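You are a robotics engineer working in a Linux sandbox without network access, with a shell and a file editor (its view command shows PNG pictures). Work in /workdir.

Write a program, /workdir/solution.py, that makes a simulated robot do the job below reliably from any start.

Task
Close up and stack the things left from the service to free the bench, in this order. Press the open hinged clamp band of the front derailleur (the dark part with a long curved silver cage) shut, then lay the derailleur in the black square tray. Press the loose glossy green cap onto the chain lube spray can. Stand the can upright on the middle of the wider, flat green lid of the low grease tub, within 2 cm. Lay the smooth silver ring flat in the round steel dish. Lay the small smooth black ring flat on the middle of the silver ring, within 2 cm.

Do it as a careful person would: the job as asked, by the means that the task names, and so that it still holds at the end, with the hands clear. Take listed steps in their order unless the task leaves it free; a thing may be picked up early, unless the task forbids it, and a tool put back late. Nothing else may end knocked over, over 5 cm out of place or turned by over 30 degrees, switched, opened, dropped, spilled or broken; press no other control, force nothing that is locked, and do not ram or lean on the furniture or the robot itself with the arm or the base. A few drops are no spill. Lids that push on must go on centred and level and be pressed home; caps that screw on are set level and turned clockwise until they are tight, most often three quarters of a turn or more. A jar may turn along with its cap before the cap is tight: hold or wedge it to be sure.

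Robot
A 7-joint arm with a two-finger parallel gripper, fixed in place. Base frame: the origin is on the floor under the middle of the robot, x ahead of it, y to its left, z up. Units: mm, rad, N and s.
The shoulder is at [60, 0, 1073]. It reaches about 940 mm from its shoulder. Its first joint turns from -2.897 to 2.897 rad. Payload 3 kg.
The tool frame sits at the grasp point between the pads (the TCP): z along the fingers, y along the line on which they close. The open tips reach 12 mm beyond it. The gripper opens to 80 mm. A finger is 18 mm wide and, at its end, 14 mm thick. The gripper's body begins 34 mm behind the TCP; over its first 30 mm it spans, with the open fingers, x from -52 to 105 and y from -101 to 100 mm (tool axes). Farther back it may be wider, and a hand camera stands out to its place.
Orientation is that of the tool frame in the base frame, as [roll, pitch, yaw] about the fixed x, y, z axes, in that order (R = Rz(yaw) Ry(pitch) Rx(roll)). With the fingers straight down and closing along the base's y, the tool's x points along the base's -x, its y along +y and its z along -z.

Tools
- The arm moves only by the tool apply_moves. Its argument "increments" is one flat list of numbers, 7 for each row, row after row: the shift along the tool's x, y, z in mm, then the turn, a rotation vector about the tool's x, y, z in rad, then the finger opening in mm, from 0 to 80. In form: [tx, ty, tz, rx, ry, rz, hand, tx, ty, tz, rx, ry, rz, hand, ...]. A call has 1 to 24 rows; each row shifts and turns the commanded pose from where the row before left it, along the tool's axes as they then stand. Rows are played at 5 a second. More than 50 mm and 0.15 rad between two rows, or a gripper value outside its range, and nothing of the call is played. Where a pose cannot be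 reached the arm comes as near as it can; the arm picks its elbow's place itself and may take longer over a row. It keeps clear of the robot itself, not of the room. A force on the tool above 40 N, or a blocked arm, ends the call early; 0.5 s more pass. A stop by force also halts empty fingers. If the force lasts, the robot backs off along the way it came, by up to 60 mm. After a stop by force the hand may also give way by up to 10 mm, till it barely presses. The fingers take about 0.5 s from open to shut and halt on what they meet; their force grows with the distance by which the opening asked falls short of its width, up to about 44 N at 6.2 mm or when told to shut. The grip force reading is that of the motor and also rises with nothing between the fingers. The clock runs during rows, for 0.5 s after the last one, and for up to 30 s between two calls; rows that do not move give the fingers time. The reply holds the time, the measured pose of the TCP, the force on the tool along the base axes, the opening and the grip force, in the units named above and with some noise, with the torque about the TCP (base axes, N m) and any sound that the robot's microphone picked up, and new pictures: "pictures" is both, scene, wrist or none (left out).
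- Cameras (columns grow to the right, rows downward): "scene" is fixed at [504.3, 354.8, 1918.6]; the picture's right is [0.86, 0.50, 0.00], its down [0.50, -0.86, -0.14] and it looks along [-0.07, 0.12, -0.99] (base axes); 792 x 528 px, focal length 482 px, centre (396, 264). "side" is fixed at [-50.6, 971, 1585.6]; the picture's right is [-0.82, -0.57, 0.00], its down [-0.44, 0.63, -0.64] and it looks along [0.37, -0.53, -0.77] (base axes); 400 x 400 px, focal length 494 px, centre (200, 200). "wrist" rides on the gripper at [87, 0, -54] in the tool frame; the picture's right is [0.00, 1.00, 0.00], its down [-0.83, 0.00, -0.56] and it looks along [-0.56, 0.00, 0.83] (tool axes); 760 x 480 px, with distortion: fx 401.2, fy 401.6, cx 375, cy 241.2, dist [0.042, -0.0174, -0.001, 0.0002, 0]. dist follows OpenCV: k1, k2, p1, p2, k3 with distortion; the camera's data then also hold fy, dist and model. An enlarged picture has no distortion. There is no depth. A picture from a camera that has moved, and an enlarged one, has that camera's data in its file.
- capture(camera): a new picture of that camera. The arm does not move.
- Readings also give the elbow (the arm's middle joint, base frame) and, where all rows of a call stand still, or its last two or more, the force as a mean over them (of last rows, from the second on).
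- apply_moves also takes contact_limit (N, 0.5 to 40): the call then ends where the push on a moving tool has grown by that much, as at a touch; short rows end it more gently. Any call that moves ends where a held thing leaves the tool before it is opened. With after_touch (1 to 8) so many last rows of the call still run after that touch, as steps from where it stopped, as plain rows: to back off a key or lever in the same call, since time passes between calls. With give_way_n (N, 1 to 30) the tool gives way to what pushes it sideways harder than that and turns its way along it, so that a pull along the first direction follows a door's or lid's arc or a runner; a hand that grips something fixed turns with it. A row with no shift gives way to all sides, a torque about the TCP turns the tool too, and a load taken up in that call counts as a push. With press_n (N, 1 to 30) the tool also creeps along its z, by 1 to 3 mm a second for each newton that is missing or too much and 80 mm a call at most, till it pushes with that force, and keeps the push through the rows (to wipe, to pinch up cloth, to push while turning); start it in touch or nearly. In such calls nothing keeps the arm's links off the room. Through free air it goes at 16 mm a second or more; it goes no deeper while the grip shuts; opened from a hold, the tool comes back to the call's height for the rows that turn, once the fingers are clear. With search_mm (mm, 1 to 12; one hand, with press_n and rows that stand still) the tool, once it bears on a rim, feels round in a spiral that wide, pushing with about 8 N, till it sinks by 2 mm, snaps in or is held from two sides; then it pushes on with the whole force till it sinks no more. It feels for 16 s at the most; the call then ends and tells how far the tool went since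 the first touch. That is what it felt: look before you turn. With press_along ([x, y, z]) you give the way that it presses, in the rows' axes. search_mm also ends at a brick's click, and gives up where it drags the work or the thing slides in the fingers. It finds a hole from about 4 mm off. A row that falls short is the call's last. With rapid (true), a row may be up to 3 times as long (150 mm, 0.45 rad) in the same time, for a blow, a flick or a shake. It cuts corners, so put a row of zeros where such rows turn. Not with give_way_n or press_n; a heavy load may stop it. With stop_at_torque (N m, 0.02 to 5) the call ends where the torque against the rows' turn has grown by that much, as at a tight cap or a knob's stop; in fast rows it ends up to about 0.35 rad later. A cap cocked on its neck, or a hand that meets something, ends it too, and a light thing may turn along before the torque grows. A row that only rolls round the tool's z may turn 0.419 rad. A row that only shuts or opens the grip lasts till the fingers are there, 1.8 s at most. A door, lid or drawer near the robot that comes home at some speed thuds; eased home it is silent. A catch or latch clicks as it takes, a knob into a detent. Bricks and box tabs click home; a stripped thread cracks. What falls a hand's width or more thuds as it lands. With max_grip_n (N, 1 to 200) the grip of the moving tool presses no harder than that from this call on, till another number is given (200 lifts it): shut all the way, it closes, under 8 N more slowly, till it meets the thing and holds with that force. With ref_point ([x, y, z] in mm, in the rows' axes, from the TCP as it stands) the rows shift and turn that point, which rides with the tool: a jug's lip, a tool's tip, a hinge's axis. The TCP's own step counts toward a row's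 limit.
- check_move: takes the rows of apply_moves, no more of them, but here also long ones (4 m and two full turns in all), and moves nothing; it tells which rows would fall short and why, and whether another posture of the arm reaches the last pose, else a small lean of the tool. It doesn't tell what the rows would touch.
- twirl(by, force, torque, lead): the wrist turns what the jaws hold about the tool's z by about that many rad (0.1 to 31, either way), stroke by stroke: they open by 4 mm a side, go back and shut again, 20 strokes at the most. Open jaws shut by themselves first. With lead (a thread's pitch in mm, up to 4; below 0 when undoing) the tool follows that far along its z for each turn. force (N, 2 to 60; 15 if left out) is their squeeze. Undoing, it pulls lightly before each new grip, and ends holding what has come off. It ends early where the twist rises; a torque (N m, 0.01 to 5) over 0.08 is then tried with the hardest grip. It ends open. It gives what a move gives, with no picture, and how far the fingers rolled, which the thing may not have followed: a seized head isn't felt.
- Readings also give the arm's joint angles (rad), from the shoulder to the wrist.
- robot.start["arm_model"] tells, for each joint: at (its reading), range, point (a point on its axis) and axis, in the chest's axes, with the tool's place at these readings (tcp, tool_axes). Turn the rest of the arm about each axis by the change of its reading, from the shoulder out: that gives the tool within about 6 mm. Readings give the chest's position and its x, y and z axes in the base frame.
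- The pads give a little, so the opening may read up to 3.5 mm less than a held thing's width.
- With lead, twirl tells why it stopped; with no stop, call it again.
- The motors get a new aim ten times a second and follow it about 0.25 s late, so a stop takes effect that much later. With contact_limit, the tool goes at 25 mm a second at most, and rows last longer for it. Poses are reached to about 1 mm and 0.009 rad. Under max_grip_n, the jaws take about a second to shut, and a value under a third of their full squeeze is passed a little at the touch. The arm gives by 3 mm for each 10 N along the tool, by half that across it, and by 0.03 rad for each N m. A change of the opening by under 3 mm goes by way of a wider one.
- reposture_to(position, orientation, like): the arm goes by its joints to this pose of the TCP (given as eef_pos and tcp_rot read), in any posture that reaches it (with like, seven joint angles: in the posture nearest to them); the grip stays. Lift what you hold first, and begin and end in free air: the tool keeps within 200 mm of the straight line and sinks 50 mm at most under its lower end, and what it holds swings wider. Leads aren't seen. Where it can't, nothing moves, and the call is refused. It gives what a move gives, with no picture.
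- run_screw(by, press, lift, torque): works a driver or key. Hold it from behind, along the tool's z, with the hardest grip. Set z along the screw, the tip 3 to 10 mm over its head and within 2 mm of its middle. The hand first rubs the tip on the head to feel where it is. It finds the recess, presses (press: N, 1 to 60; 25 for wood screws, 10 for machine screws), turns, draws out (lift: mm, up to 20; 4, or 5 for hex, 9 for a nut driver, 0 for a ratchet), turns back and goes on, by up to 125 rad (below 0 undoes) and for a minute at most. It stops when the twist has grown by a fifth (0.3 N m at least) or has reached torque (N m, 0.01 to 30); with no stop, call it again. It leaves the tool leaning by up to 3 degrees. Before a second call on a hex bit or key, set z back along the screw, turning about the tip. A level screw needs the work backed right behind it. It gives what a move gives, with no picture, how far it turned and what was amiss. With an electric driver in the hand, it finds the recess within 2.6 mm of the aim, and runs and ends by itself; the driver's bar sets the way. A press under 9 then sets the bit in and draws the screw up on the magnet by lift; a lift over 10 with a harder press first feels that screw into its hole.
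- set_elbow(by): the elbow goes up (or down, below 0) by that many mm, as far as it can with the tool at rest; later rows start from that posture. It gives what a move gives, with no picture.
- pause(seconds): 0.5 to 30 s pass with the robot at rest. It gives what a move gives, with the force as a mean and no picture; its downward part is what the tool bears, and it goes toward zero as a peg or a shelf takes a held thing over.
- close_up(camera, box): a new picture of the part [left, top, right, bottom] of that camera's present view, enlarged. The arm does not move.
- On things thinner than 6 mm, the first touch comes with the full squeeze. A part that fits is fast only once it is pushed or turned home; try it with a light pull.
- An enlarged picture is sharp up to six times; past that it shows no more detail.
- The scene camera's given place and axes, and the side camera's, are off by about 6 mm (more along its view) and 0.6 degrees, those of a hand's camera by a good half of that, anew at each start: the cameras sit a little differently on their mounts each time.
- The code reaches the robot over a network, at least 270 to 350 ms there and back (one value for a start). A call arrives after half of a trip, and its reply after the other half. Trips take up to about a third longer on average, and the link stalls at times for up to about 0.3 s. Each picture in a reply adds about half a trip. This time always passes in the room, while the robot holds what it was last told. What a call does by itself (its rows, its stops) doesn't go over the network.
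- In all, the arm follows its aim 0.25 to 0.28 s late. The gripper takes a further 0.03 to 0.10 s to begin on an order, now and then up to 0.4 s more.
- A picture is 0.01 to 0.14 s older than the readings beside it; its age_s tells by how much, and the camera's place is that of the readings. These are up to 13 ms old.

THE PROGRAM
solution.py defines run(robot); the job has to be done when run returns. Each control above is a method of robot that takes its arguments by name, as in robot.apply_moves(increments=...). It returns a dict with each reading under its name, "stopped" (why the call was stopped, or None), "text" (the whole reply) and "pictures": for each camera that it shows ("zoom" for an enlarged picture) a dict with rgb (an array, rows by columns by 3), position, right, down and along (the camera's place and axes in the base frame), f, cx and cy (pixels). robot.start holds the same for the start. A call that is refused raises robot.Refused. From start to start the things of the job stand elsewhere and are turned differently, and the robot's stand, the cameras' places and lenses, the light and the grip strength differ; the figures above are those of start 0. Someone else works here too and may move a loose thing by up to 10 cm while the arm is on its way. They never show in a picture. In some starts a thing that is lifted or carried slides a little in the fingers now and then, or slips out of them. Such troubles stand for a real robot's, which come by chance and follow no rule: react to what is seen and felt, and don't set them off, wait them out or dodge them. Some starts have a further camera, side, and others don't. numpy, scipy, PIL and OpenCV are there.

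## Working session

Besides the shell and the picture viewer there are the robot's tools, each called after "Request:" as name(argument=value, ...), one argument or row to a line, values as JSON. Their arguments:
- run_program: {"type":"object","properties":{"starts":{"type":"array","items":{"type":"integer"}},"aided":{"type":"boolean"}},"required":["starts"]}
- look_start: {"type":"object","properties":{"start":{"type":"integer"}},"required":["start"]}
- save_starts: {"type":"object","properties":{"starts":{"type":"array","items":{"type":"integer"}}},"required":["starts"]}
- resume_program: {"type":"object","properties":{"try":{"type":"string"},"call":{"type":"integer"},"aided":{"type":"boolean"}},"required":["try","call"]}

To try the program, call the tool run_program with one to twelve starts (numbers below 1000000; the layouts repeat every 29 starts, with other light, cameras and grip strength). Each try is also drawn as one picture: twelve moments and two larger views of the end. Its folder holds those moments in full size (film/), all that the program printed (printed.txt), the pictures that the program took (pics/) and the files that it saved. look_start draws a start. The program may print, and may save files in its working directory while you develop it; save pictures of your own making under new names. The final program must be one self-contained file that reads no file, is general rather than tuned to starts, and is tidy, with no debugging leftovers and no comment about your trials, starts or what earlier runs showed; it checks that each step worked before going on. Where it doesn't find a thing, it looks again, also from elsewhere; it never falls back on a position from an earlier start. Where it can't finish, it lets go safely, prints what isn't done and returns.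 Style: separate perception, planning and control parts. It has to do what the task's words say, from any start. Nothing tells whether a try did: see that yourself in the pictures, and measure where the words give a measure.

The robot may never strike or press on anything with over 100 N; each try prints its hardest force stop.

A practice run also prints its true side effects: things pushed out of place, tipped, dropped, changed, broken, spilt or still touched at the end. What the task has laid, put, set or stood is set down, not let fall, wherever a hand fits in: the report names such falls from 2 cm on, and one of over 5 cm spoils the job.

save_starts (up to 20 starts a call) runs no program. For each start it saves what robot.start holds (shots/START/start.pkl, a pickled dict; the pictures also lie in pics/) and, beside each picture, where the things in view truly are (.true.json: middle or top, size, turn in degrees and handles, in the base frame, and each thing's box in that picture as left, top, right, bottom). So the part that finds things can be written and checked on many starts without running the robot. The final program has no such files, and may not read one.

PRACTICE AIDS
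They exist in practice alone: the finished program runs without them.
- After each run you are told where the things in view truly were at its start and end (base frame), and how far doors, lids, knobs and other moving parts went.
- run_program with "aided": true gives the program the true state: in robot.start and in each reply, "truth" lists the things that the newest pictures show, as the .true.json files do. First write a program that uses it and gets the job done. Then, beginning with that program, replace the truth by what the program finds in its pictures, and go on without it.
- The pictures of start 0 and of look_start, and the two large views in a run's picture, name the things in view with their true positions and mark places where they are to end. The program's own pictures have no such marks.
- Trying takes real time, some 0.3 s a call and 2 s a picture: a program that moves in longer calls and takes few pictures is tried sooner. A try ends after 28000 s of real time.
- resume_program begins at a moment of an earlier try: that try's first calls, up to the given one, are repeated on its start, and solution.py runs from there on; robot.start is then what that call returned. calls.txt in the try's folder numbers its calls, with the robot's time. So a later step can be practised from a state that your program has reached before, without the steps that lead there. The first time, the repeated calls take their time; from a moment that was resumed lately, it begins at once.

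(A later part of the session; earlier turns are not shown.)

Request:
run_program(
  starts=[0,1,2,3,4,5,6,7,8,9],
  aided=true,
)

```text
start 0: the program ran to its end; ended at 532 s after 213 calls; force stops 0; side effects: none; picture: runs/058_start0/film.png
truly, at the start (base frame, mm): derailleur clamp band middle [569.0, 411.0, 798.0], turned to 100.0 degrees (shut 0.0, open 100.0); front derailleur middle [525.0, 406.0, 778.0], turned 134.0 degrees; gear tray top [728.0, 289.0, 763.0], turned 64.0 degrees; chain lube can middle [312.0, 670.0, 841.0], turned 77.0 degrees; grease tub lid middle [237.0, 746.0, 802.0], turned -45.0 degrees; headset cup middle [462.0, 552.0, 766.0], turned 40.0 degrees; parts dish top [295.0, 491.0, 774.0], turned 46.0 degrees; headset spacer middle [405.0, 384.0, 765.0], turned 177.0 degrees; steel parts dish middle [295.0, 491.0, 781.0], turned 46.0 degrees; lid middle [156.0, 636.0, 783.0], turned -45.0 degrees
truly, at the end (base frame, mm): derailleur clamp band middle [736.0, 313.0, 790.0], turned to 0.0 degrees (shut 0.0, open 100.0); front derailleur middle [716.0, 294.0, 782.0], turned -136.0 degrees; gear tray top [728.0, 289.0, 763.0], turned 64.0 degrees; chain lube can middle [239.0, 745.0, 890.0], turned 60.0 degrees; grease tub lid middle [237.0, 746.0, 802.0], turned -45.0 degrees; headset cup middle [292.0, 492.0, 780.0], turned 55.0 degrees; parts dish top [295.0, 491.0, 774.0], turned 46.0 degrees; headset spacer middle [292.0, 492.0, 791.0], turned -159.0 degrees; lid middle [239.0, 745.0, 962.0], turned -75.0 degrees; grease tub middle [237.0, 746.0, 782.0], turned -45.0 degrees; tyre lever middle [344.0, 856.0, 764.0], turned 39.0 degrees; tyre lever middle [322.0, 886.0, 764.0], turned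 46.0 degrees; left pedal middle [460.0, 714.0, 772.0], turned -33.0 degrees; tyre lever middle [300.0, 916.0, 764.0], turned 53.0 degrees; steel parts dish middle [295.0, 491.0, 781.0], turned 46.0 degrees; bell lever middle [218.0, 950.0, 777.0], turned to -0.0 degrees (shut 0.0, open 20.0)
truly, parts that move: derailleur clamp band turns from 0 (shut) to 100 (open) degrees: 100 at the start, -0 to 100 on the way, 0 at the end; derailleur cable arm turns from 0 (shut) to 25 (open) degrees: -0 at the start, -0 to -0 on the way, -0 at the end; derailleur cage slides from 0 (shut) to 12 (open) mm: -0 at the start, -0 to -0 on the way, -0 at the end; left pedal spindle turns from 0 (shut) to 360 (open) degrees: -0 at the start, -0 to -0 on the way, -0 at the end; kickstand foot slides from 0 (shut) to 40 (open) mm: 0 at the start, 0 to 0 on the way, 0 at the end; kickstand lock collar turns from 0 (shut) to 180 (open) degrees: -0 at the start, -0 to -0 on the way, -0 at the end; bell lever turns from 0 (shut) to 20 (open) degrees: -0 at the start, -0 to -0 on the way, -0 at the end; right pedal spindle turns from 0 (shut) to 360 (open) degrees: -0 at the start, -0 to -0 on the way, -0 at the end
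lay the black ring on the silver ring: the fingers did not close on the black ring
All steps are done.

start 1: the program ran to its end; ended at 568 s after 223 calls; force stops 0; side effects: none; picture: runs/058_start1/film.png
truly, at the start (base frame, mm): derailleur clamp band middle [412.0, -450.0, 798.0], turned to 100.0 degrees (shut 0.0, open 100.0); front derailleur middle [417.0, -494.0, 778.0], turned -137.0 degrees; gear tray top [310.0, -693.0, 763.0], turned 40.0 degrees; chain lube can middle [940.0, -6.0, 841.0], turned 137.0 degrees; grease tub lid middle [781.0, -202.0, 802.0], turned -135.0 degrees; headset cup middle [506.0, -420.0, 766.0], turned 17.0 degrees; parts dish top [598.0, -288.0, 774.0], turned 174.0 degrees; headset spacer middle [556.0, -466.0, 765.0], turned 21.0 degrees
truly, at the end (base frame, mm): derailleur clamp band middle [328.0, -678.0, 790.0], turned to -0.0 degrees (shut 0.0, open 100.0); front derailleur middle [302.0, -687.0, 782.0], turned -161.0 degrees; gear tray top [310.0, -693.0, 763.0], turned 40.0 degrees; chain lube can middle [781.0, -203.0, 890.0], turned 91.0 degrees; grease tub lid middle [781.0, -202.0, 802.0], turned -135.0 degrees; headset cup middle [597.0, -288.0, 780.0], turned 31.0 degrees; parts dish top [598.0, -289.0, 774.0], turned 174.0 degrees; headset spacer middle [598.0, -288.0, 791.0], turned 36.0 degrees; lid middle [781.0, -203.0, 962.0], turned -91.0 degrees; grease tub middle [781.0, -202.0, 782.0], turned -135.0 degrees; tyre lever middle [891.0, -308.0, 764.0], turned -51.0 degrees; tyre lever middle [921.0, -286.0, 764.0], turned -44.0 degrees; bell lever middle [985.0, -183.0, 777.0], turned to -0.0 degrees (shut 0.0, open 20.0); steel parts dish middle [598.0,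 -289.0, 781.0], turned 174.0 degrees; tyre lever middle [951.0, -265.0, 764.0], turned -37.0 degrees; bicycle bell middle [1031.0, -204.0, 782.0], turned -115.0 degrees
truly, parts that move: derailleur clamp band turns from 0 (shut) to 100 (open) degrees: 100 at the start, -0 to 100 on the way, -0 at the end; left pedal spindle turns from 0 (shut) to 360 (open) degrees: -0 at the start, -0 to -0 on the way, -0 at the end; derailleur cage slides from 0 (shut) to 12 (open) mm: -0 at the start, -0 to -0 on the way, -0 at the end; right pedal spindle turns from 0 (shut) to 360 (open) degrees: -0 at the start, -0 to -0 on the way, -0 at the end; derailleur cable arm turns from 0 (shut) to 25 (open) degrees: -0 at the start, -0 to -0 on the way, -0 at the end; bell lever turns from 0 (shut) to 20 (open) degrees: -0 at the start, -0 to -0 on the way, -0 at the end; lamp key slides from 0 (shut) to 2 (open) mm: -0 at the start, -0 to -0 on the way, -0 at the end; kickstand foot slides from 0 (shut) to 40 (open) mm: 0 at the start, 0 to 0 on the way, 0 at the end
All steps are done.

start 2: the program ran to its end; ended at 557 s after 224 calls; force stops 0; side effects: none; picture: runs/058_start2/film.png
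truly, at the start (base frame, mm): derailleur clamp band middle [518.0, -469.0, 798.0], turned to 100.0 degrees (shut 0.0, open 100.0); front derailleur middle [510.0, -513.0, 778.0], turned -153.0 degrees; gear tray top [443.0, -692.0, 763.0], turned 127.0 degrees; chain lube can middle [946.0, 64.0, 841.0], turned 96.0 degrees; grease tub lid middle [817.0, -166.0, 802.0], turned -135.0 degrees; headset cup middle [600.0, -425.0, 766.0], turned 5.0 degrees; parts dish top [610.0, -233.0, 774.0], turned -119.0 degrees; headset spacer middle [478.0, -400.0, 765.0], turned 24.0 degrees; lid middle [707.0, -85.0, 783.0], turned -135.0 degrees
truly, at the end (base frame, mm): derailleur clamp band middle [427.0, -673.0, 790.0], turned to -0.0 degrees (shut 0.0, open 100.0); front derailleur middle [435.0, -699.0, 782.0], turned -73.0 degrees; gear tray top [443.0, -692.0, 763.0], turned 127.0 degrees; chain lube can middle [816.0, -169.0, 890.0], turned 51.0 degrees; grease tub lid middle [817.0, -166.0, 802.0], turned -135.0 degrees; headset cup middle [608.0, -234.0, 780.0], turned 20.0 degrees; parts dish top [610.0, -233.0, 774.0], turned -119.0 degrees; headset spacer middle [610.0, -234.0, 791.0], turned 39.0 degrees; lid middle [816.0, -169.0, 962.0], turned -78.0 degrees; grease tub middle [817.0, -166.0, 782.0], turned -135.0 degrees; steel parts dish middle [610.0, -233.0, 781.0], turned -119.0 degrees; tyre lever middle [926.0, -273.0, 764.0], turned -51.0 degrees; tyre lever middle [956.0, -251.0, 764.0], turned -44.0 degrees; tyre lever middle [986.0, -229.0, 764.0], turned -37.0 degrees; bell lever middle [1021.0, -147.0, 777.0], turned to -0.0 degrees (shut 0.0, open 20.0); left pedal middle [785.0, -389.0, 772.0], turned -123.0 degrees
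truly, parts that move: derailleur clamp band turns from 0 (shut) to 100 (open) degrees: 100 at the start, -0 to 100 on the way, -0 at the end; derailleur cage slides from 0 (shut) to 12 (open) mm: -0 at the start, -0 to -0 on the way, -0 at the end; derailleur cable arm turns from 0 (shut) to 25 (open) degrees: -0 at the start, -0 to -0 on the way, -0 at the end; left pedal spindle turns from 0 (shut) to 360 (open) degrees: -0 at the start, -0 to -0 on the way, -0 at the end; bell lever turns from 0 (shut) to 20 (open) degrees: -0 at the start, -0 to -0 on the way, -0 at the end; lamp key slides from 0 (shut) to 2 (open) mm: -0 at the start, -0 to -0 on the way, -0 at the end; kickstand foot slides from 0 (shut) to 40 (open) mm: 0 at the start, 0 to 0 on the way, 0 at the end; kickstand lock collar turns from 0 (shut) to 180 (open) degrees: -0 at the start, -0 to -0 on the way, -0 at the end
All steps are done.

start 3: the program ran to its end; ended at 547 s after 207 calls; force stops 0; side effects: none; picture: runs/058_start3/film.png
truly, at the start (base frame, mm): derailleur clamp band middle [742.0, -6.0, 798.0], turned to 100.0 degrees (shut 0.0, open 100.0); front derailleur middle [706.0, -31.0, 778.0], turned 163.0 degrees; gear tray top [791.0, -240.0, 763.0], turned 170.0 degrees; chain lube can middle [561.0, 667.0, 841.0], turned 141.0 degrees; grease tub lid middle [695.0, 460.0, 802.0], turned -90.0 degrees; headset cup middle [507.0, 118.0, 766.0], turned -84.0 degrees; parts dish top [662.0, 312.0, 774.0], turned -4.0 degrees; headset spacer middle [506.0, -51.0, 765.0], turned 81.0 degrees; derailleur cage middle [678.0, -7.0, 802.0], slid to -0.0 (shut 0.0, open 12.0); derailleur cable arm middle [652.0, -100.0, 798.0], turned to -0.0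 degrees (shut 0.0, open 25.0)
truly, at the end (base frame, mm): derailleur clamp band middle [764.0, -271.0, 790.0], turned to 0.1 degrees (shut 0.0, open 100.0); front derailleur middle [785.0, -253.0, 782.0], turned 39.0 degrees; gear tray top [791.0, -240.0, 763.0], turned 170.0 degrees; chain lube can middle [695.0, 461.0, 890.0], turned 126.0 degrees; grease tub lid middle [695.0, 460.0, 802.0], turned -90.0 degrees; headset cup middle [661.0, 312.0, 780.0], turned -54.0 degrees; parts dish top [662.0, 312.0, 774.0], turned -4.0 degrees; headset spacer middle [661.0, 313.0, 791.0], turned 80.0 degrees; lid middle [695.0, 461.0, 962.0], turned -30.0 degrees; grease tub middle [695.0, 460.0, 782.0], turned -90.0 degrees; steel parts dish middle [662.0, 312.0, 781.0], turned -4.0 degrees; tyre lever middle [848.0, 462.0, 764.0], turned -6.0 degrees; tyre lever middle [854.0, 498.0, 764.0], turned 1.0 degrees; left pedal middle [830.0, 280.0, 772.0], turned -78.0 degrees; tyre lever middle [860.0, 535.0, 764.0], turned 8.0 degrees; bicycle bell middle [874.0, 635.0, 782.0], turned -70.0 degrees
truly, parts that move: derailleur clamp band turns from 0 (shut) to 100 (open) degrees: 100 at the start, -0 to 100 on the way, 0.1 at the end; derailleur cage slides from 0 (shut) to 12 (open) mm: -0 at the start, -0 to -0 on the way, -0 at the end; derailleur cable arm turns from 0 (shut) to 25 (open) degrees: -0 at the start, -0 to -0 on the way, -0 at the end; kickstand foot slides from 0 (shut) to 40 (open) mm: 0 at the start, 0 to 0 on the way, 0 at the end; kickstand lock collar turns from 0 (shut) to 180 (open) degrees: -0 at the start, -0 to -0 on the way, -0 at the end; left pedal spindle turns from 0 (shut) to 360 (open) degrees: -0 at the start, -0 to -0 on the way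, -0 at the end; bell lever turns from 0 (shut) to 20 (open) degrees: -0 at the start, -0 to -0 on the way, -0 at the end
All steps are done.

start 4: the program ran to its end; ended at 572 s after 231 calls; force stops 0; side effects: none; picture: runs/058_start4/film.png
truly, at the start (base frame, mm): derailleur clamp band middle [517.0, 486.0, 798.0], turned to 100.0 degrees (shut 0.0, open 100.0); front derailleur middle [494.0, 448.0, 778.0], turned -173.0 degrees; gear tray top [718.0, 312.0, 763.0], turned 145.0 degrees; chain lube can middle [11.0, 847.0, 841.0], turned 28.0 degrees; grease tub lid middle [166.0, 746.0, 802.0], turned -45.0 degrees; headset cup middle [384.0, 395.0, 766.0], turned 43.0 degrees; parts dish top [215.0, 526.0, 774.0], turned -127.0 degrees; headset spacer middle [390.0, 573.0, 765.0], turned 163.0 degrees; derailleur cable arm middle [472.0, 363.0, 798.0], turned to -0.0 degrees (shut 0.0, open 25.0); derailleur cage middle [458.0, 458.0, 802.0], slid to -0.0 (shut 0.0, open 12.0); steel parts dish middle [215.0, 526.0, 781.0], turned -127.0 degrees; 16-tooth sprocket middle [559.0, 544.0, 761.0], turned -45.0 degrees; worn brake pad middle [473.0, 624.0, 765.0], turned -55.0 degrees
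truly, at the end (base frame, mm): derailleur clamp band middle [702.0, 297.0, 790.0], turned to 0.2 degrees (shut 0.0, open 100.0); front derailleur middle [727.0, 308.0, 782.0], turned 25.0 degrees; gear tray top [718.0, 312.0, 763.0], turned 145.0 degrees; chain lube can middle [166.0, 747.0, 890.0], turned 12.0 degrees; grease tub lid middle [166.0, 746.0, 802.0], turned -45.0 degrees; headset cup middle [215.0, 526.0, 780.0], turned 72.0 degrees; parts dish top [215.0, 526.0, 774.0], turned -127.0 degrees; headset spacer middle [216.0, 527.0, 791.0], turned 178.0 degrees; lid middle [166.0, 747.0, 962.0], turned 15.0 degrees; grease tub middle [166.0, 746.0, 782.0], turned -45.0 degrees; tyre lever middle [273.0, 856.0, 764.0], turned 39.0 degrees; steel parts dish middle [215.0, 526.0, 781.0], turned -127.0 degrees; tyre lever middle [251.0, 886.0, 764.0], turned 46.0 degrees; left pedal middle [389.0, 714.0, 772.0], turned -33.0 degrees; tyre lever middle [229.0, 916.0, 764.0], turned 53.0 degrees; bell lever middle [147.0, 950.0, 777.0], turned to -0.0 degrees (shut 0.0, open 20.0)
truly, parts that move: derailleur clamp band turns from 0 (shut) to 100 (open) degrees: 100 at the start, -0 to 100 on the way, 0.2 at the end; derailleur cable arm turns from 0 (shut) to 25 (open) degrees: -0 at the start, -0 to -0 on the way, -0 at the end; derailleur cage slides from 0 (shut) to 12 (open) mm: -0 at the start, -0 to -0 on the way, -0 at the end; left pedal spindle turns from 0 (shut) to 360 (open) degrees: -0 at the start, -0 to -0 on the way, -0 at the end; right pedal spindle turns from 0 (shut) to 360 (open) degrees: -0 at the start, -0 to -0 on the way, -0 at the end; bell lever turns from 0 (shut) to 20 (open) degrees: -0 at the start, -0 to -0 on the way, -0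 at the end; kickstand foot slides from 0 (shut) to 40 (open) mm: 0 at the start, 0 to 0 on the way, 0 at the end; kickstand lock collar turns from 0 (shut) to 180 (open) degrees: -0 at the start, -0 to -0 on the way, -0 at the end
All steps are done.

start 5: the program ran to its end; ended at 560 s after 234 calls; force stops 0; side effects: none; picture: runs/058_start5/film.png
truly, at the start (base frame, mm): derailleur clamp band middle [650.0, 389.0, 798.0], turned to 100.0 degrees (shut 0.0, open 100.0); front derailleur middle [607.0, 376.0, 778.0], turned 145.0 degrees; gear tray top [799.0, 319.0, 763.0], turned -145.0 degrees; chain lube can middle [21.0, 803.0, 841.0], turned 5.0 degrees; grease tub lid middle [237.0, 746.0, 802.0], turned -45.0 degrees; headset cup middle [389.0, 365.0, 766.0], turned -134.0 degrees; parts dish top [341.0, 501.0, 774.0], turned 152.0 degrees; headset spacer middle [497.0, 353.0, 765.0], turned -170.0 degrees; steel parts dish middle [341.0, 501.0, 781.0], turned 152.0 degrees; derailleur cable arm middle [535.0, 327.0, 798.0], turned to -0.0 degrees (shut 0.0, open 25.0); derailleur cage middle [588.0, 407.0, 802.0], slid to -0.0 (shut 0.0, open 12.0)
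truly, at the end (base frame, mm): derailleur clamp band middle [787.0, 266.0, 790.0], turned to -0.0 degrees (shut 0.0, open 100.0); front derailleur middle [794.0, 293.0, 782.0], turned 75.0 degrees; gear tray top [800.0, 319.0, 763.0], turned -145.0 degrees; chain lube can middle [239.0, 747.0, 890.0], turned -10.0 degrees; grease tub lid middle [237.0, 746.0, 802.0], turned -45.0 degrees; headset cup middle [342.0, 500.0, 780.0], turned -119.0 degrees; parts dish top [341.0, 501.0, 774.0], turned 152.0 degrees; headset spacer middle [343.0, 501.0, 791.0], turned -152.0 degrees; lid middle [239.0, 747.0, 962.0], turned 121.0 degrees; grease tub middle [237.0, 746.0, 782.0], turned -45.0 degrees; tyre lever middle [344.0, 856.0, 764.0], turned 39.0 degrees; tyre lever middle [322.0, 886.0, 764.0], turned 46.0 degrees; left pedal middle [460.0, 714.0, 772.0], turned -33.0 degrees; tyre lever middle [300.0, 916.0, 764.0], turned 53.0 degrees; steel parts dish middle [341.0, 501.0, 781.0], turned 152.0 degrees; bell lever middle [218.0, 950.0, 777.0], turned to -0.0 degrees (shut 0.0, open 20.0)
truly, parts that move: derailleur clamp band turns from 0 (shut) to 100 (open) degrees: 100 at the start, -0 to 100 on the way, -0 at the end; derailleur cable arm turns from 0 (shut) to 25 (open) degrees: -0 at the start, -0 to -0 on the way, -0 at the end; derailleur cage slides from 0 (shut) to 12 (open) mm: -0 at the start, -0 to -0 on the way, -0 at the end; left pedal spindle turns from 0 (shut) to 360 (open) degrees: -0 at the start, -0 to -0 on the way, -0 at the end; bell lever turns from 0 (shut) to 20 (open) degrees: -0 at the start, -0 to -0 on the way, -0 at the end; kickstand foot slides from 0 (shut) to 40 (open) mm: 0 at the start, 0 to 0 on the way, 0 at the end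; kickstand lock collar turns from 0 (shut) to 180 (open) degrees: -0 at the start, -0 to -0 on the way, -0 at the end; lamp key slides from 0 (shut) to 2 (open) mm: -0 at the start, -0 to -0 on the way, -0 at the end
All steps are done.

start 6: the program ran to its end; ended at 520 s after 207 calls; force stops 0; side effects: none; picture: runs/058_start6/film.png
truly, at the start (base frame, mm): derailleur clamp band middle [466.0, 218.0, 798.0], turned to 100.0 degrees (shut 0.0, open 100.0); front derailleur middle [509.0, 227.0, 778.0], turned -40.0 degrees; gear tray top [747.0, 199.0, 763.0], turned 49.0 degrees; chain lube can middle [9.0, 740.0, 841.0], turned 146.0 degrees; grease tub lid middle [202.0, 569.0, 802.0], turned -45.0 degrees; headset cup middle [429.0, 160.0, 766.0], turned 101.0 degrees; parts dish top [281.0, 373.0, 774.0], turned 162.0 degrees; headset spacer middle [457.0, 326.0, 765.0], turned -117.0 degrees; derailleur cage middle [526.0, 194.0, 802.0], slid to -0.0 (shut 0.0, open 12.0); derailleur cable arm middle [586.0, 269.0, 798.0], turned to -0.0 degrees (shut 0.0, open 25.0)
truly, at the end (base frame, mm): derailleur clamp band middle [734.0, 220.0, 790.0], turned to 0.0 degrees (shut 0.0, open 100.0); front derailleur middle [743.0, 194.0, 782.0], turned -71.0 degrees; gear tray top [747.0, 199.0, 763.0], turned 49.0 degrees; chain lube can middle [201.0, 569.0, 890.0], turned 131.0 degrees; grease tub lid middle [202.0, 569.0, 802.0], turned -45.0 degrees; headset cup middle [280.0, 372.0, 780.0], turned 146.0 degrees; parts dish top [281.0, 373.0, 774.0], turned 163.0 degrees; headset spacer middle [279.0, 372.0, 791.0], turned -102.0 degrees; lid middle [201.0, 569.0, 962.0], turned -45.0 degrees; grease tub middle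 [202.0, 569.0, 782.0], turned -45.0 degrees; tyre lever middle [308.0, 679.0, 764.0], turned 39.0 degrees; tyre lever middle [286.0, 709.0, 764.0], turned 46.0 degrees; bell lever middle [183.0, 773.0, 777.0], turned to -0.0 degrees (shut 0.0, open 20.0); tyre lever middle [265.0, 739.0, 764.0], turned 53.0 degrees; steel parts dish middle [281.0, 373.0, 781.0], turned 163.0 degrees; bicycle bell middle [204.0, 819.0, 782.0], turned -25.0 degrees
truly, parts that move: derailleur clamp band turns from 0 (shut) to 100 (open) degrees: 100 at the start, -0 to 100 on the way, 0 at the end; derailleur cage slides from 0 (shut) to 12 (open) mm: -0 at the start, -0 to -0 on the way, -0 at the end; derailleur cable arm turns from 0 (shut) to 25 (open) degrees: -0 at the start, -0 to -0 on the way, -0 at the end; left pedal spindle turns from 0 (shut) to 360 (open) degrees: -0 at the start, -0 to -0 on the way, -0 at the end; bell lever turns from 0 (shut) to 20 (open) degrees: -0 at the start, -0 to -0 on the way, -0 at the end; lamp key slides from 0 (shut) to 2 (open) mm: -0 at the start, -0 to -0 on the way, -0 at the end; kickstand foot slides from 0 (shut) to 40 (open) mm: 0 at the start, 0 to 0 on the way, 0 at the end
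All steps are done.

start 7: the program ran to its end; ended at 540 s after 208 calls; force stops 0; side effects: none; picture: runs/058_start7/film.png
truly, at the start (base frame, mm): derailleur clamp band middle [580.0, 504.0, 798.0], turned to 100.0 degrees (shut 0.0, open 100.0); front derailleur middle [539.0, 487.0, 778.0], turned 151.0 degrees; gear tray top [703.0, 403.0, 763.0], turned 148.0 degrees; chain lube can middle [102.0, 868.0, 841.0], turned -33.0 degrees; grease tub lid middle [202.0, 781.0, 802.0], turned -45.0 degrees; headset cup middle [424.0, 402.0, 766.0], turned -135.0 degrees; parts dish top [293.0, 633.0, 774.0], turned -45.0 degrees; headset spacer middle [346.0, 496.0, 765.0], turned 90.0 degrees; derailleur cable arm middle [471.0, 431.0, 798.0], turned to -0.0 degrees (shut 0.0, open 25.0)
truly, at the end (base frame, mm): derailleur clamp band middle [702.0, 393.0, 790.0], turned to 0.0 degrees (shut 0.0, open 100.0); front derailleur middle [681.0, 376.0, 782.0], turned -142.0 degrees; gear tray top [703.0, 403.0, 763.0], turned 148.0 degrees; chain lube can middle [204.0, 783.0, 890.0], turned -47.0 degrees; grease tub lid middle [202.0, 781.0, 802.0], turned -45.0 degrees; headset cup middle [294.0, 632.0, 780.0], turned -121.0 degrees; parts dish top [293.0, 633.0, 774.0], turned -45.0 degrees; headset spacer middle [295.0, 632.0, 791.0], turned 105.0 degrees; lid middle [204.0, 783.0, 962.0], turned 15.0 degrees; grease tub middle [202.0, 781.0, 782.0], turned -45.0 degrees; steel parts dish middle [293.0, 633.0, 781.0], turned -45.0 degrees; tyre lever middle [308.0, 891.0, 764.0], turned 39.0 degrees; tyre lever middle [286.0, 921.0, 764.0], turned 46.0 degrees; tyre lever middle [265.0, 951.0, 764.0], turned 53.0 degrees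; bell lever middle [183.0, 985.0, 777.0], turned to -0.0 degrees (shut 0.0, open 20.0); left pedal middle [424.0, 750.0, 772.0], turned -33.0 degrees
truly, parts that move: derailleur clamp band turns from 0 (shut) to 100 (open) degrees: 100 at the start, -0 to 100 on the way, 0 at the end; derailleur cable arm turns from 0 (shut) to 25 (open) degrees: -0 at the start, -0 to -0 on the way, -0 at the end; derailleur cage slides from 0 (shut) to 12 (open) mm: -0 at the start, -0 to -0 on the way, -0 at the end; left pedal spindle turns from 0 (shut) to 360 (open) degrees: -0 at the start, -0 to -0 on the way, -0 at the end; right pedal spindle turns from 0 (shut) to 360 (open) degrees: -0 at the start, -0 to -0 on the way, -0 at the end; bell lever turns from 0 (shut) to 20 (open) degrees: -0 at the start, -0 to -0 on the way, -0 at the end; kickstand foot slides from 0 (shut) to 40 (open) mm: 0 at the start, 0 to 0 on the way, 0 at the end; kickstand lock collar turns from 0 (shut) to 180 (open) degrees: -0 at the start, -0 to -0 on the way, -0 at the end
All steps are done.

start 8: the program ran to its end; ended at 601 s after 248 calls; force stops 0; side effects: none; picture: runs/058_start8/film.png
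truly, at the start (base frame, mm): derailleur clamp band middle [650.0, 343.0, 798.0], turned to 100.0 degrees (shut 0.0, open 100.0); front derailleur middle [643.0, 299.0, 778.0], turned -151.0 degrees; gear tray top [835.0, 213.0, 763.0], turned -145.0 degrees; chain lube can middle [101.0, 786.0, 841.0], turned 116.0 degrees; grease tub lid middle [272.0, 640.0, 802.0], turned -45.0 degrees; headset cup middle [437.0, 269.0, 766.0], turned 65.0 degrees; parts dish top [436.0, 460.0, 774.0], turned -146.0 degrees; headset spacer middle [347.0, 357.0, 765.0], turned 33.0 degrees; lid middle [191.0, 530.0, 783.0], turned -45.0 degrees; steel parts dish middle [436.0, 460.0, 781.0], turned -146.0 degrees; grease tub middle [272.0, 640.0, 782.0], turned -45.0 degrees; left pedal middle [495.0, 608.0, 772.0], turned -33.0 degrees; left pedal spindle middle [542.0, 578.0, 772.0], turned to -0.0 degrees (shut 0.0, open 360.0)
truly, at the end (base frame, mm): derailleur clamp band middle [817.0, 198.0, 790.0], turned to 0.0 degrees (shut 0.0, open 100.0); front derailleur middle [843.0, 206.0, 782.0], turned 15.0 degrees; gear tray top [835.0, 213.0, 763.0], turned -145.0 degrees; chain lube can middle [274.0, 640.0, 890.0], turned 102.0 degrees; grease tub lid middle [272.0, 640.0, 802.0], turned -45.0 degrees; headset cup middle [436.0, 460.0, 780.0], turned 80.0 degrees; parts dish top [436.0, 460.0, 774.0], turned -146.0 degrees; headset spacer middle [436.0, 460.0, 791.0], turned 30.0 degrees; lid middle [274.0, 640.0, 962.0], turned 121.0 degrees; grease tub middle [272.0, 640.0, 782.0], turned -45.0 degrees; tyre lever middle [379.0, 749.0, 764.0], turned 39.0 degrees; tyre lever middle [357.0, 780.0, 764.0], turned 46.0 degrees; tyre lever middle [335.0, 810.0,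 764.0], turned 53.0 degrees; steel parts dish middle [436.0, 460.0, 781.0], turned -146.0 degrees; left pedal middle [495.0, 608.0, 772.0], turned -33.0 degrees; bell lever middle [253.0, 844.0, 777.0], turned to -0.0 degrees (shut 0.0, open 20.0)
truly, parts that move: derailleur clamp band turns from 0 (shut) to 100 (open) degrees: 100 at the start, -0 to 100 on the way, 0 at the end; left pedal spindle turns from 0 (shut) to 360 (open) degrees: -0 at the start, -0 to -0 on the way, -0 at the end; derailleur cage slides from 0 (shut) to 12 (open) mm: -0 at the start, -0 to -0 on the way, -0 at the end; right pedal spindle turns from 0 (shut) to 360 (open) degrees: -0 at the start, -0 to -0 on the way, -0 at the end; derailleur cable arm turns from 0 (shut) to 25 (open) degrees: -0 at the start, -0 to -0 on the way, -0 at the end; bell lever turns from 0 (shut) to 20 (open) degrees: -0 at the start, -0 to -0 on the way, -0 at the end; lamp key slides from 0 (shut) to 2 (open) mm: -0 at the start, -0 to -0 on the way, -0 at the end; kickstand foot slides from 0 (shut) to 40 (open) mm: 0 at the start, 0 to 0 on the way, 0 at the end
All steps are done.

start 9: the program ran to its end; ended at 594 s after 233 calls; force stops 0; side effects: none; picture: runs/058_start9/film.png
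truly, at the start (base frame, mm): derailleur clamp band middle [604.0, 461.0, 798.0], turned to 100.0 degrees (shut 0.0, open 100.0); front derailleur middle [566.0, 438.0, 778.0], turned 158.0 degrees; gear tray top [785.0, 344.0, 763.0], turned -158.0 degrees; chain lube can middle [152.0, 886.0, 841.0], turned 96.0 degrees; grease tub lid middle [237.0, 746.0, 802.0], turned -45.0 degrees; headset cup middle [465.0, 552.0, 766.0], turned -71.0 degrees; parts dish top [350.0, 612.0, 774.0], turned 134.0 degrees; headset spacer middle [343.0, 423.0, 765.0], turned 172.0 degrees; derailleur cable arm middle [506.0, 374.0, 798.0], turned to -0.0 degrees (shut 0.0, open 25.0)
truly, at the end (base frame, mm): derailleur clamp band middle [761.0, 296.0, 790.0], turned to 0.0 degrees (shut 0.0, open 100.0); front derailleur middle [774.0, 320.0, 782.0], turned 62.0 degrees; gear tray top [785.0, 344.0, 763.0], turned -158.0 degrees; chain lube can middle [237.0, 748.0, 890.0], turned 65.0 degrees; grease tub lid middle [237.0, 746.0, 802.0], turned -45.0 degrees; headset cup middle [349.0, 612.0, 780.0], turned -41.0 degrees; parts dish top [350.0, 612.0, 774.0], turned 134.0 degrees; headset spacer middle [349.0, 613.0, 791.0], turned -174.0 degrees; lid middle [237.0, 748.0, 962.0], turned 15.0 degrees; grease tub middle [237.0, 746.0, 782.0], turned -45.0 degrees; steel parts dish middle [350.0, 612.0, 781.0], turned 134.0 degrees; tyre lever middle [343.0, 856.0, 764.0], turned 39.0 degrees; tyre lever middle [321.0, 886.0, 764.0], turned 46.0 degrees; left pedal middle [459.0, 714.0, 772.0], turned -33.0 degrees; tyre lever middle [300.0, 916.0, 764.0], turned 53.0 degrees; bell lever middle [218.0, 950.0, 777.0], turned to -0.0 degrees (shut 0.0, open 20.0)
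truly, parts that move: derailleur clamp band turns from 0 (shut) to 100 (open) degrees: 100 at the start, -0 to 100 on the way, 0 at the end; derailleur cable arm turns from 0 (shut) to 25 (open) degrees: -0 at the start, -0 to -0 on the way, -0 at the end; derailleur cage slides from 0 (shut) to 12 (open) mm: -0 at the start, -0 to -0 on the way, -0 at the end; left pedal spindle turns from 0 (shut) to 360 (open) degrees: -0 at the start, -0 to -0 on the way, -0 at the end; bell lever turns from 0 (shut) to 20 (open) degrees: -0 at the start, -0 to -0 on the way, -0 at the end; kickstand foot slides from 0 (shut) to 40 (open) mm: 0 at the start, 0 to 0 on the way, 0 at the end; kickstand lock collar turns from 0 (shut) to 180 (open) degrees: -0 at the start, -0 to -0 on the way, -0 at the end; lamp key slides from 0 (shut) to 2 (open) mm: -0 at the start, -0 to -0 on the way, -0 at the end
lay the black ring on the silver ring: the fingers did not close on the black ring
All steps are done.
```

```bash
cd /workdir && for s in 0 9; do echo == $s; grep -n -B22 -A14 "did not close" runs/058_start$s/log.txt | cut -c1-210; done; grep -c "TRUTH-MOVED" runs/058_start*/log.txt
```

```text
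== 0
225-  639 #162 apply  3  t411 [294.8 490.6 897.3] F [0.0 -0.7 0.4] op 58.9 q [1.3 0.3 -0.1 2.2 0.0 0.7 -2.1]  
226-  640 #163 capture wrist eef [294.8 490.6 897.3]
227-  642    seen silver ring [291.7 490.9 772.7] yaw 0 tilt 0 match 0.90 share 1.00 err [-0.3 -1.1]
228-  644    seen silver ring [291.7 490.9 772.7] yaw 0 tilt 0 match 0.90 share 1.00 err [-0.3 -1.1]
229-  645 #164 apply  5  t415 [292.9 490.9 1025.0] F [-0.3 -0.8 0.0] op 58.9 q [1.2 0.0 -0.1 2.1 0.0 1.0 -2.0]  
230-  647 #165 apply  9  t418 [477.0 344.1 1025.8] F [0.6 -0.2 1.1] op 58.9 q [1.0 0.0 -0.3 2.2 0.0 1.0 -1.9]  
231-  647 #166 apply  1  t419 [477.0 344.0 1023.6] F [-0.1 0.2 -1.0] op 58.9 q [1.0 0.0 -0.3 2.2 0.0 1.0 -1.9]  
232-  648 #167 capture wrist eef [477.0 344.0 1023.6]
233-  650    seen black ring [405.3 383.8 759.5] yaw 0 tilt 0 match 0.95 share 1.00 err [0.3 -0.2]
234-  652    grip black ring 4 ('[0.0 0.0 14.4]', 'rel 0.00', 'w 35')
235-  652    plan 0.31 the black ring [516.23 0.84 773.88 0.00 0.00 -1.52]
236-  654 #168 apply  1  t423 [476.5 345.0 1025.0] F [0.0 -0.4 -0.1] op 49.9 q [1.0 0.0 -0.3 2.2 0.0 1.0 -1.9]  
237-  655 #169 apply  4  t425 [405.6 382.5 1023.8] F [0.2 -0.9 -1.0] op 49.9 q [1.0 -0.0 -0.2 2.3 -0.0 0.9 -1.5]  
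238-  656 #170 apply 12  t428 [404.9 383.4 840.6] F [-0.5 1.1 0.3] op 49.9 q [1.0 0.3 -0.1 2.3 0.1 0.5 -1.6]  
239-  656 #171 apply  3 7.0 t430 [405.7 384.2 829.7] F [-0.4 -0.6 -1.0] op 49.9 q [1.0 0.3 -0.1 2.3 0.1 0.5 -1.6]  
240-  658 #172 capture wrist eef [405.7 384.2 829.7]
241-  659    seen black ring [404.9 383.6 759.5] yaw 0 tilt 0 match 0.95 share 1.00 err [-0.1 -0.4]
242-  661 #173 apply 10 7.0 t434 [404.3 383.4 786.2] F [-0.5 0.0 0.8] op 49.9 q [1.0 0.5 -0.1 2.3 0.2 0.4 -1.6]  
243-  661       TRUTH-MOVED headset spacer [453.0, 325.0, 765.0] 172.0 tilt 0 was [405.0, 384.0, 765.0]
244-  662 #174 apply  5 6.0 t436 [404.4 383.9 773.4] F [-0.4 0.6 -0.2] op 49.9 q [1.0 0.5 -0.1 2.3 0.2 0.4 -1.6]  
245-  664 #175 apply  3  t440 [404.3 383.9 773.5] F [-1.2 -0.7 0.8] op 0.0 q [1.0 0.5 -0.1 2.3 0.2 0.4 -1.6]  
246-  665 #176 apply  3  t442 [404.3 383.9 773.5] F [1.0 0.1 0.5] op 0.0 q [1.0 0.5 -0.1 2.3 0.2 0.4 -1.6]  
247:  665 PRINT lay the black ring on the silver ring: the fingers did not close on the black ring
248-  666 #177 pause  0  t445 [404.3 383.9 773.5] F [-0.3 0.1 0.4] op 0.0 q [1.0 0.5 -0.1 2.3 0.2 0.4 -1.6]  
249-  667 #178 apply 10  t447 [406.4 384.3 1025.0] F [0.2 0.5 0.2] op 0.0 q [1.0 -0.0 -0.1 2.2 -0.0 0.9 -1.5]  
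250-  669 #179 capture wrist eef [406.4 384.3 1025.0]
251-  670    seen silver ring [291.9 491.6 772.7] yaw 0 tilt 0 match 0.90 share 1.00 err [-0.1 -0.4]
252-  671    seen silver ring [291.9 491.6 772.7] yaw 0 tilt 0 match 0.90 share 1.00 err [-0.1 -0.4]
253-  678    NOT seen black ring
254-  681 #180 apply  4  t454 [446.5 310.4 1023.4] F [0.2 -0.1 0.1] op 0.0 q [0.9 -0.1 -0.2 2.3 -0.0 0.9 -1.4]  
255-  681 #181 apply  1  t455 [447.4 312.8 1024.2] F [-0.7 -0.7 0.3] op 0.0 q [0.9 -0.1 -0.2 2.3 -0.0 0.9 -1.4]  
256-  683 #182 capture wrist eef [447.4 312.8 1024.2]
257-  686    seen black ring [453.5 325.6 759.5] yaw 0 tilt 0 match 0.96 share 1.00 err [0.5 0.6]
258-  687    grip black ring 4 ('[0.0 0.0 14.4]', 'rel 0.00', 'w 35')
259-  687    plan 0.25 the black ring [510.74 0.69 773.88 0.00 0.00 -1.40]
260-  689 #183 apply 12  t461 [452.2 326.1 840.3] F [0.1 0.8 -0.5] op 50.0 q [0.9 0.3 -0.2 2.4 0.1 0.5 -1.5]  
261-  689 #184 apply  3 7.0 t463 [454.0 325.4 828.6] F [-0.4 -0.9 0.0] op 50.0 q [0.9 0.3 -0.2 2.4 0.2 0.5 -1.5]  
== 9
250-  694 #186 apply  6  t478 [349.1 611.4 820.1] F [-0.3 0.0 -0.3] op 59.1 q [1.0 0.8 0.1 1.6 0.0 0.9 0.8]  
251-  695 #187 apply  3  t479 [351.6 610.6 899.7] F [-0.3 0.2 -1.2] op 59.1 q [1.0 0.6 0.1 1.6 0.0 1.0 0.8]  
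252-  696 #188 capture wrist eef [351.6 610.6 899.7]
253-  698    seen silver ring [349.1 611.6 773.2] yaw 0 tilt 0 match 0.92 share 1.00 err [0.1 -0.4]
254-  699    seen silver ring [349.1 611.5 773.2] yaw 0 tilt 0 match 0.92 share 1.00 err [0.1 -0.5]
255-  701 #189 apply  5  t483 [349.9 610.7 1025.5] F [-0.2 0.9 -0.3] op 59.1 q [1.0 0.5 0.2 1.5 0.0 1.2 0.8]  
256-  702 #190 apply  9  t486 [262.3 403.9 1024.7] F [0.2 0.1 -0.5] op 59.1 q [0.9 -0.2 0.2 2.5 0.1 0.9 0.8]  
257-  703 #191 apply  1  t487 [263.0 403.2 1024.5] F [-1.0 0.4 -0.2] op 59.1 q [0.9 -0.2 0.2 2.5 0.0 0.9 0.8]  
258-  704 #192 capture wrist eef [263.0 403.2 1024.5]
259-  706    seen black ring [343.5 422.9 760.0] yaw 0 tilt 0 match 0.97 share 1.00 err [0.5 -0.1]
260-  709    grip black ring 4 ('[0.0 0.0 14.4]', 'rel 0.00', 'w 35')
261-  709    plan 0.35 the black ring [509.11 0.98 774.37 0.00 0.00 0.19]
262-  711 #193 apply  6  t492 [345.1 423.7 1025.8] F [-0.5 -0.3 0.2] op 50.3 q [0.9 -0.1 0.1 2.3 0.0 0.9 0.2]  
263-  713 #194 apply 13  t495 [343.3 422.3 829.1] F [-0.2 0.4 0.8] op 50.3 q [0.9 0.3 0.0 2.4 -0.0 0.4 0.2]  
264-  714 #195 capture wrist eef [343.3 422.3 829.1]
265-  716    seen black ring [343.9 423.5 760.0] yaw 0 tilt 0 match 0.95 share 1.00 err [0.9 0.5]
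266-  718 #196 apply 10 7.0 t499 [344.2 422.4 787.5] F [-0.2 -0.2 0.1] op 50.3 q [1.0 0.4 0.0 2.3 -0.0 0.4 0.2]  
267-  718       TRUTH-MOVED headset spacer [408.0, 469.0, 765.0] 171.0 tilt 0 was [343.0, 423.0, 765.0]
268-  719 #197 apply  1 7.0 t500 [344.0 423.2 786.2] F [0.7 -0.3 1.1] op 50.3 q [0.9 0.4 0.0 2.3 -0.0 0.4 0.2]  
269-  720 #198 apply  4 6.0 t502 [343.5 423.7 774.8] F [0.2 -0.6 -0.6] op 50.3 q [0.9 0.5 0.0 2.3 -0.0 0.3 0.2]  
270-  722 #199 apply  3  t506 [343.9 423.6 774.7] F [0.6 -0.4 -0.3] op 0.0 q [0.9 0.5 0.0 2.3 -0.0 0.3 0.2]  
271-  723 #200 apply  3  t508 [343.9 423.6 774.7] F [-0.2 0.3 0.6] op 0.0 q [0.9 0.5 0.0 2.3 -0.0 0.3 0.2]  
272:  723 PRINT lay the black ring on the silver ring: the fingers did not close on the black ring
273-  724 #201 pause  0  t511 [343.9 423.6 774.6] F [-1.1 0.4 0.0] op 0.0 q [0.9 0.5 0.0 2.3 -0.0 0.3 0.2]  
274-  726 #202 apply 10  t514 [343.8 423.5 1024.7] F [0.6 0.5 -0.8] op 0.0 q [0.9 -0.1 0.1 2.3 0.0 0.9 0.2]  
275-  727 #203 capture wrist eef [343.8 423.5 1024.7]
276-  732    seen silver ring [349.2 612.2 773.2] yaw 0 tilt 0 match 0.84 share 1.00 err [0.2 0.2]
277-  734    seen silver ring [349.2 612.2 773.2] yaw 0 tilt 0 match 0.84 share 1.00 err [0.2 0.2]
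278-  738    seen black ring [407.8 468.6 760.0] yaw 0 tilt 0 match 0.96 share 1.00 err [-0.2 -0.4]
279-  740    grip black ring 4 ('[0.0 0.0 14.4]', 'rel 0.00', 'w 35')
280-  741    plan 0.23 the black ring [583.49 0.93 774.37 0.00 0.00 -0.90]
281-  744 #204 apply 12  t524 [407.2 468.1 1025.2] F [-0.1 -0.7 0.1] op 49.4 q [0.8 0.1 0.1 2.0 -0.0 1.0 -0.9]  
282-  745 #205 apply 13  t528 [408.3 468.5 829.5] F [-0.1 -0.1 0.1] op 49.4 q [0.9 0.5 0.0 2.1 -0.0 0.6 -0.9]  
283-  747 #206 capture wrist eef [408.3 468.5 829.5]
284-  749    seen black ring [407.6 468.8 760.0] yaw 0 tilt 0 match 0.97 share 1.00 err [-0.4 -0.2]
285-  751 #207 apply 10 7.0 t532 [407.8 469.4 786.7] F [0.1 0.2 -0.3] op 49.4 q [0.9 0.6 0.1 2.1 -0.0 0.5 -0.9]  
286-  752 #208 apply  5 6.0 t534 [407.3 468.5 773.3] F [-0.4 0.5 -0.4] op 49.4 q [0.9 0.6 0.0 2.1 -0.1 0.5 -0.9]  
runs/058_start0/log.txt:1
runs/058_start1/log.txt:0
runs/058_start2/log.txt:0
runs/058_start3/log.txt:0
runs/058_start4/log.txt:0
runs/058_start5/log.txt:0
runs/058_start6/log.txt:0
runs/058_start7/log.txt:0
runs/058_start8/log.txt:0
runs/058_start9/log.txt:1
```

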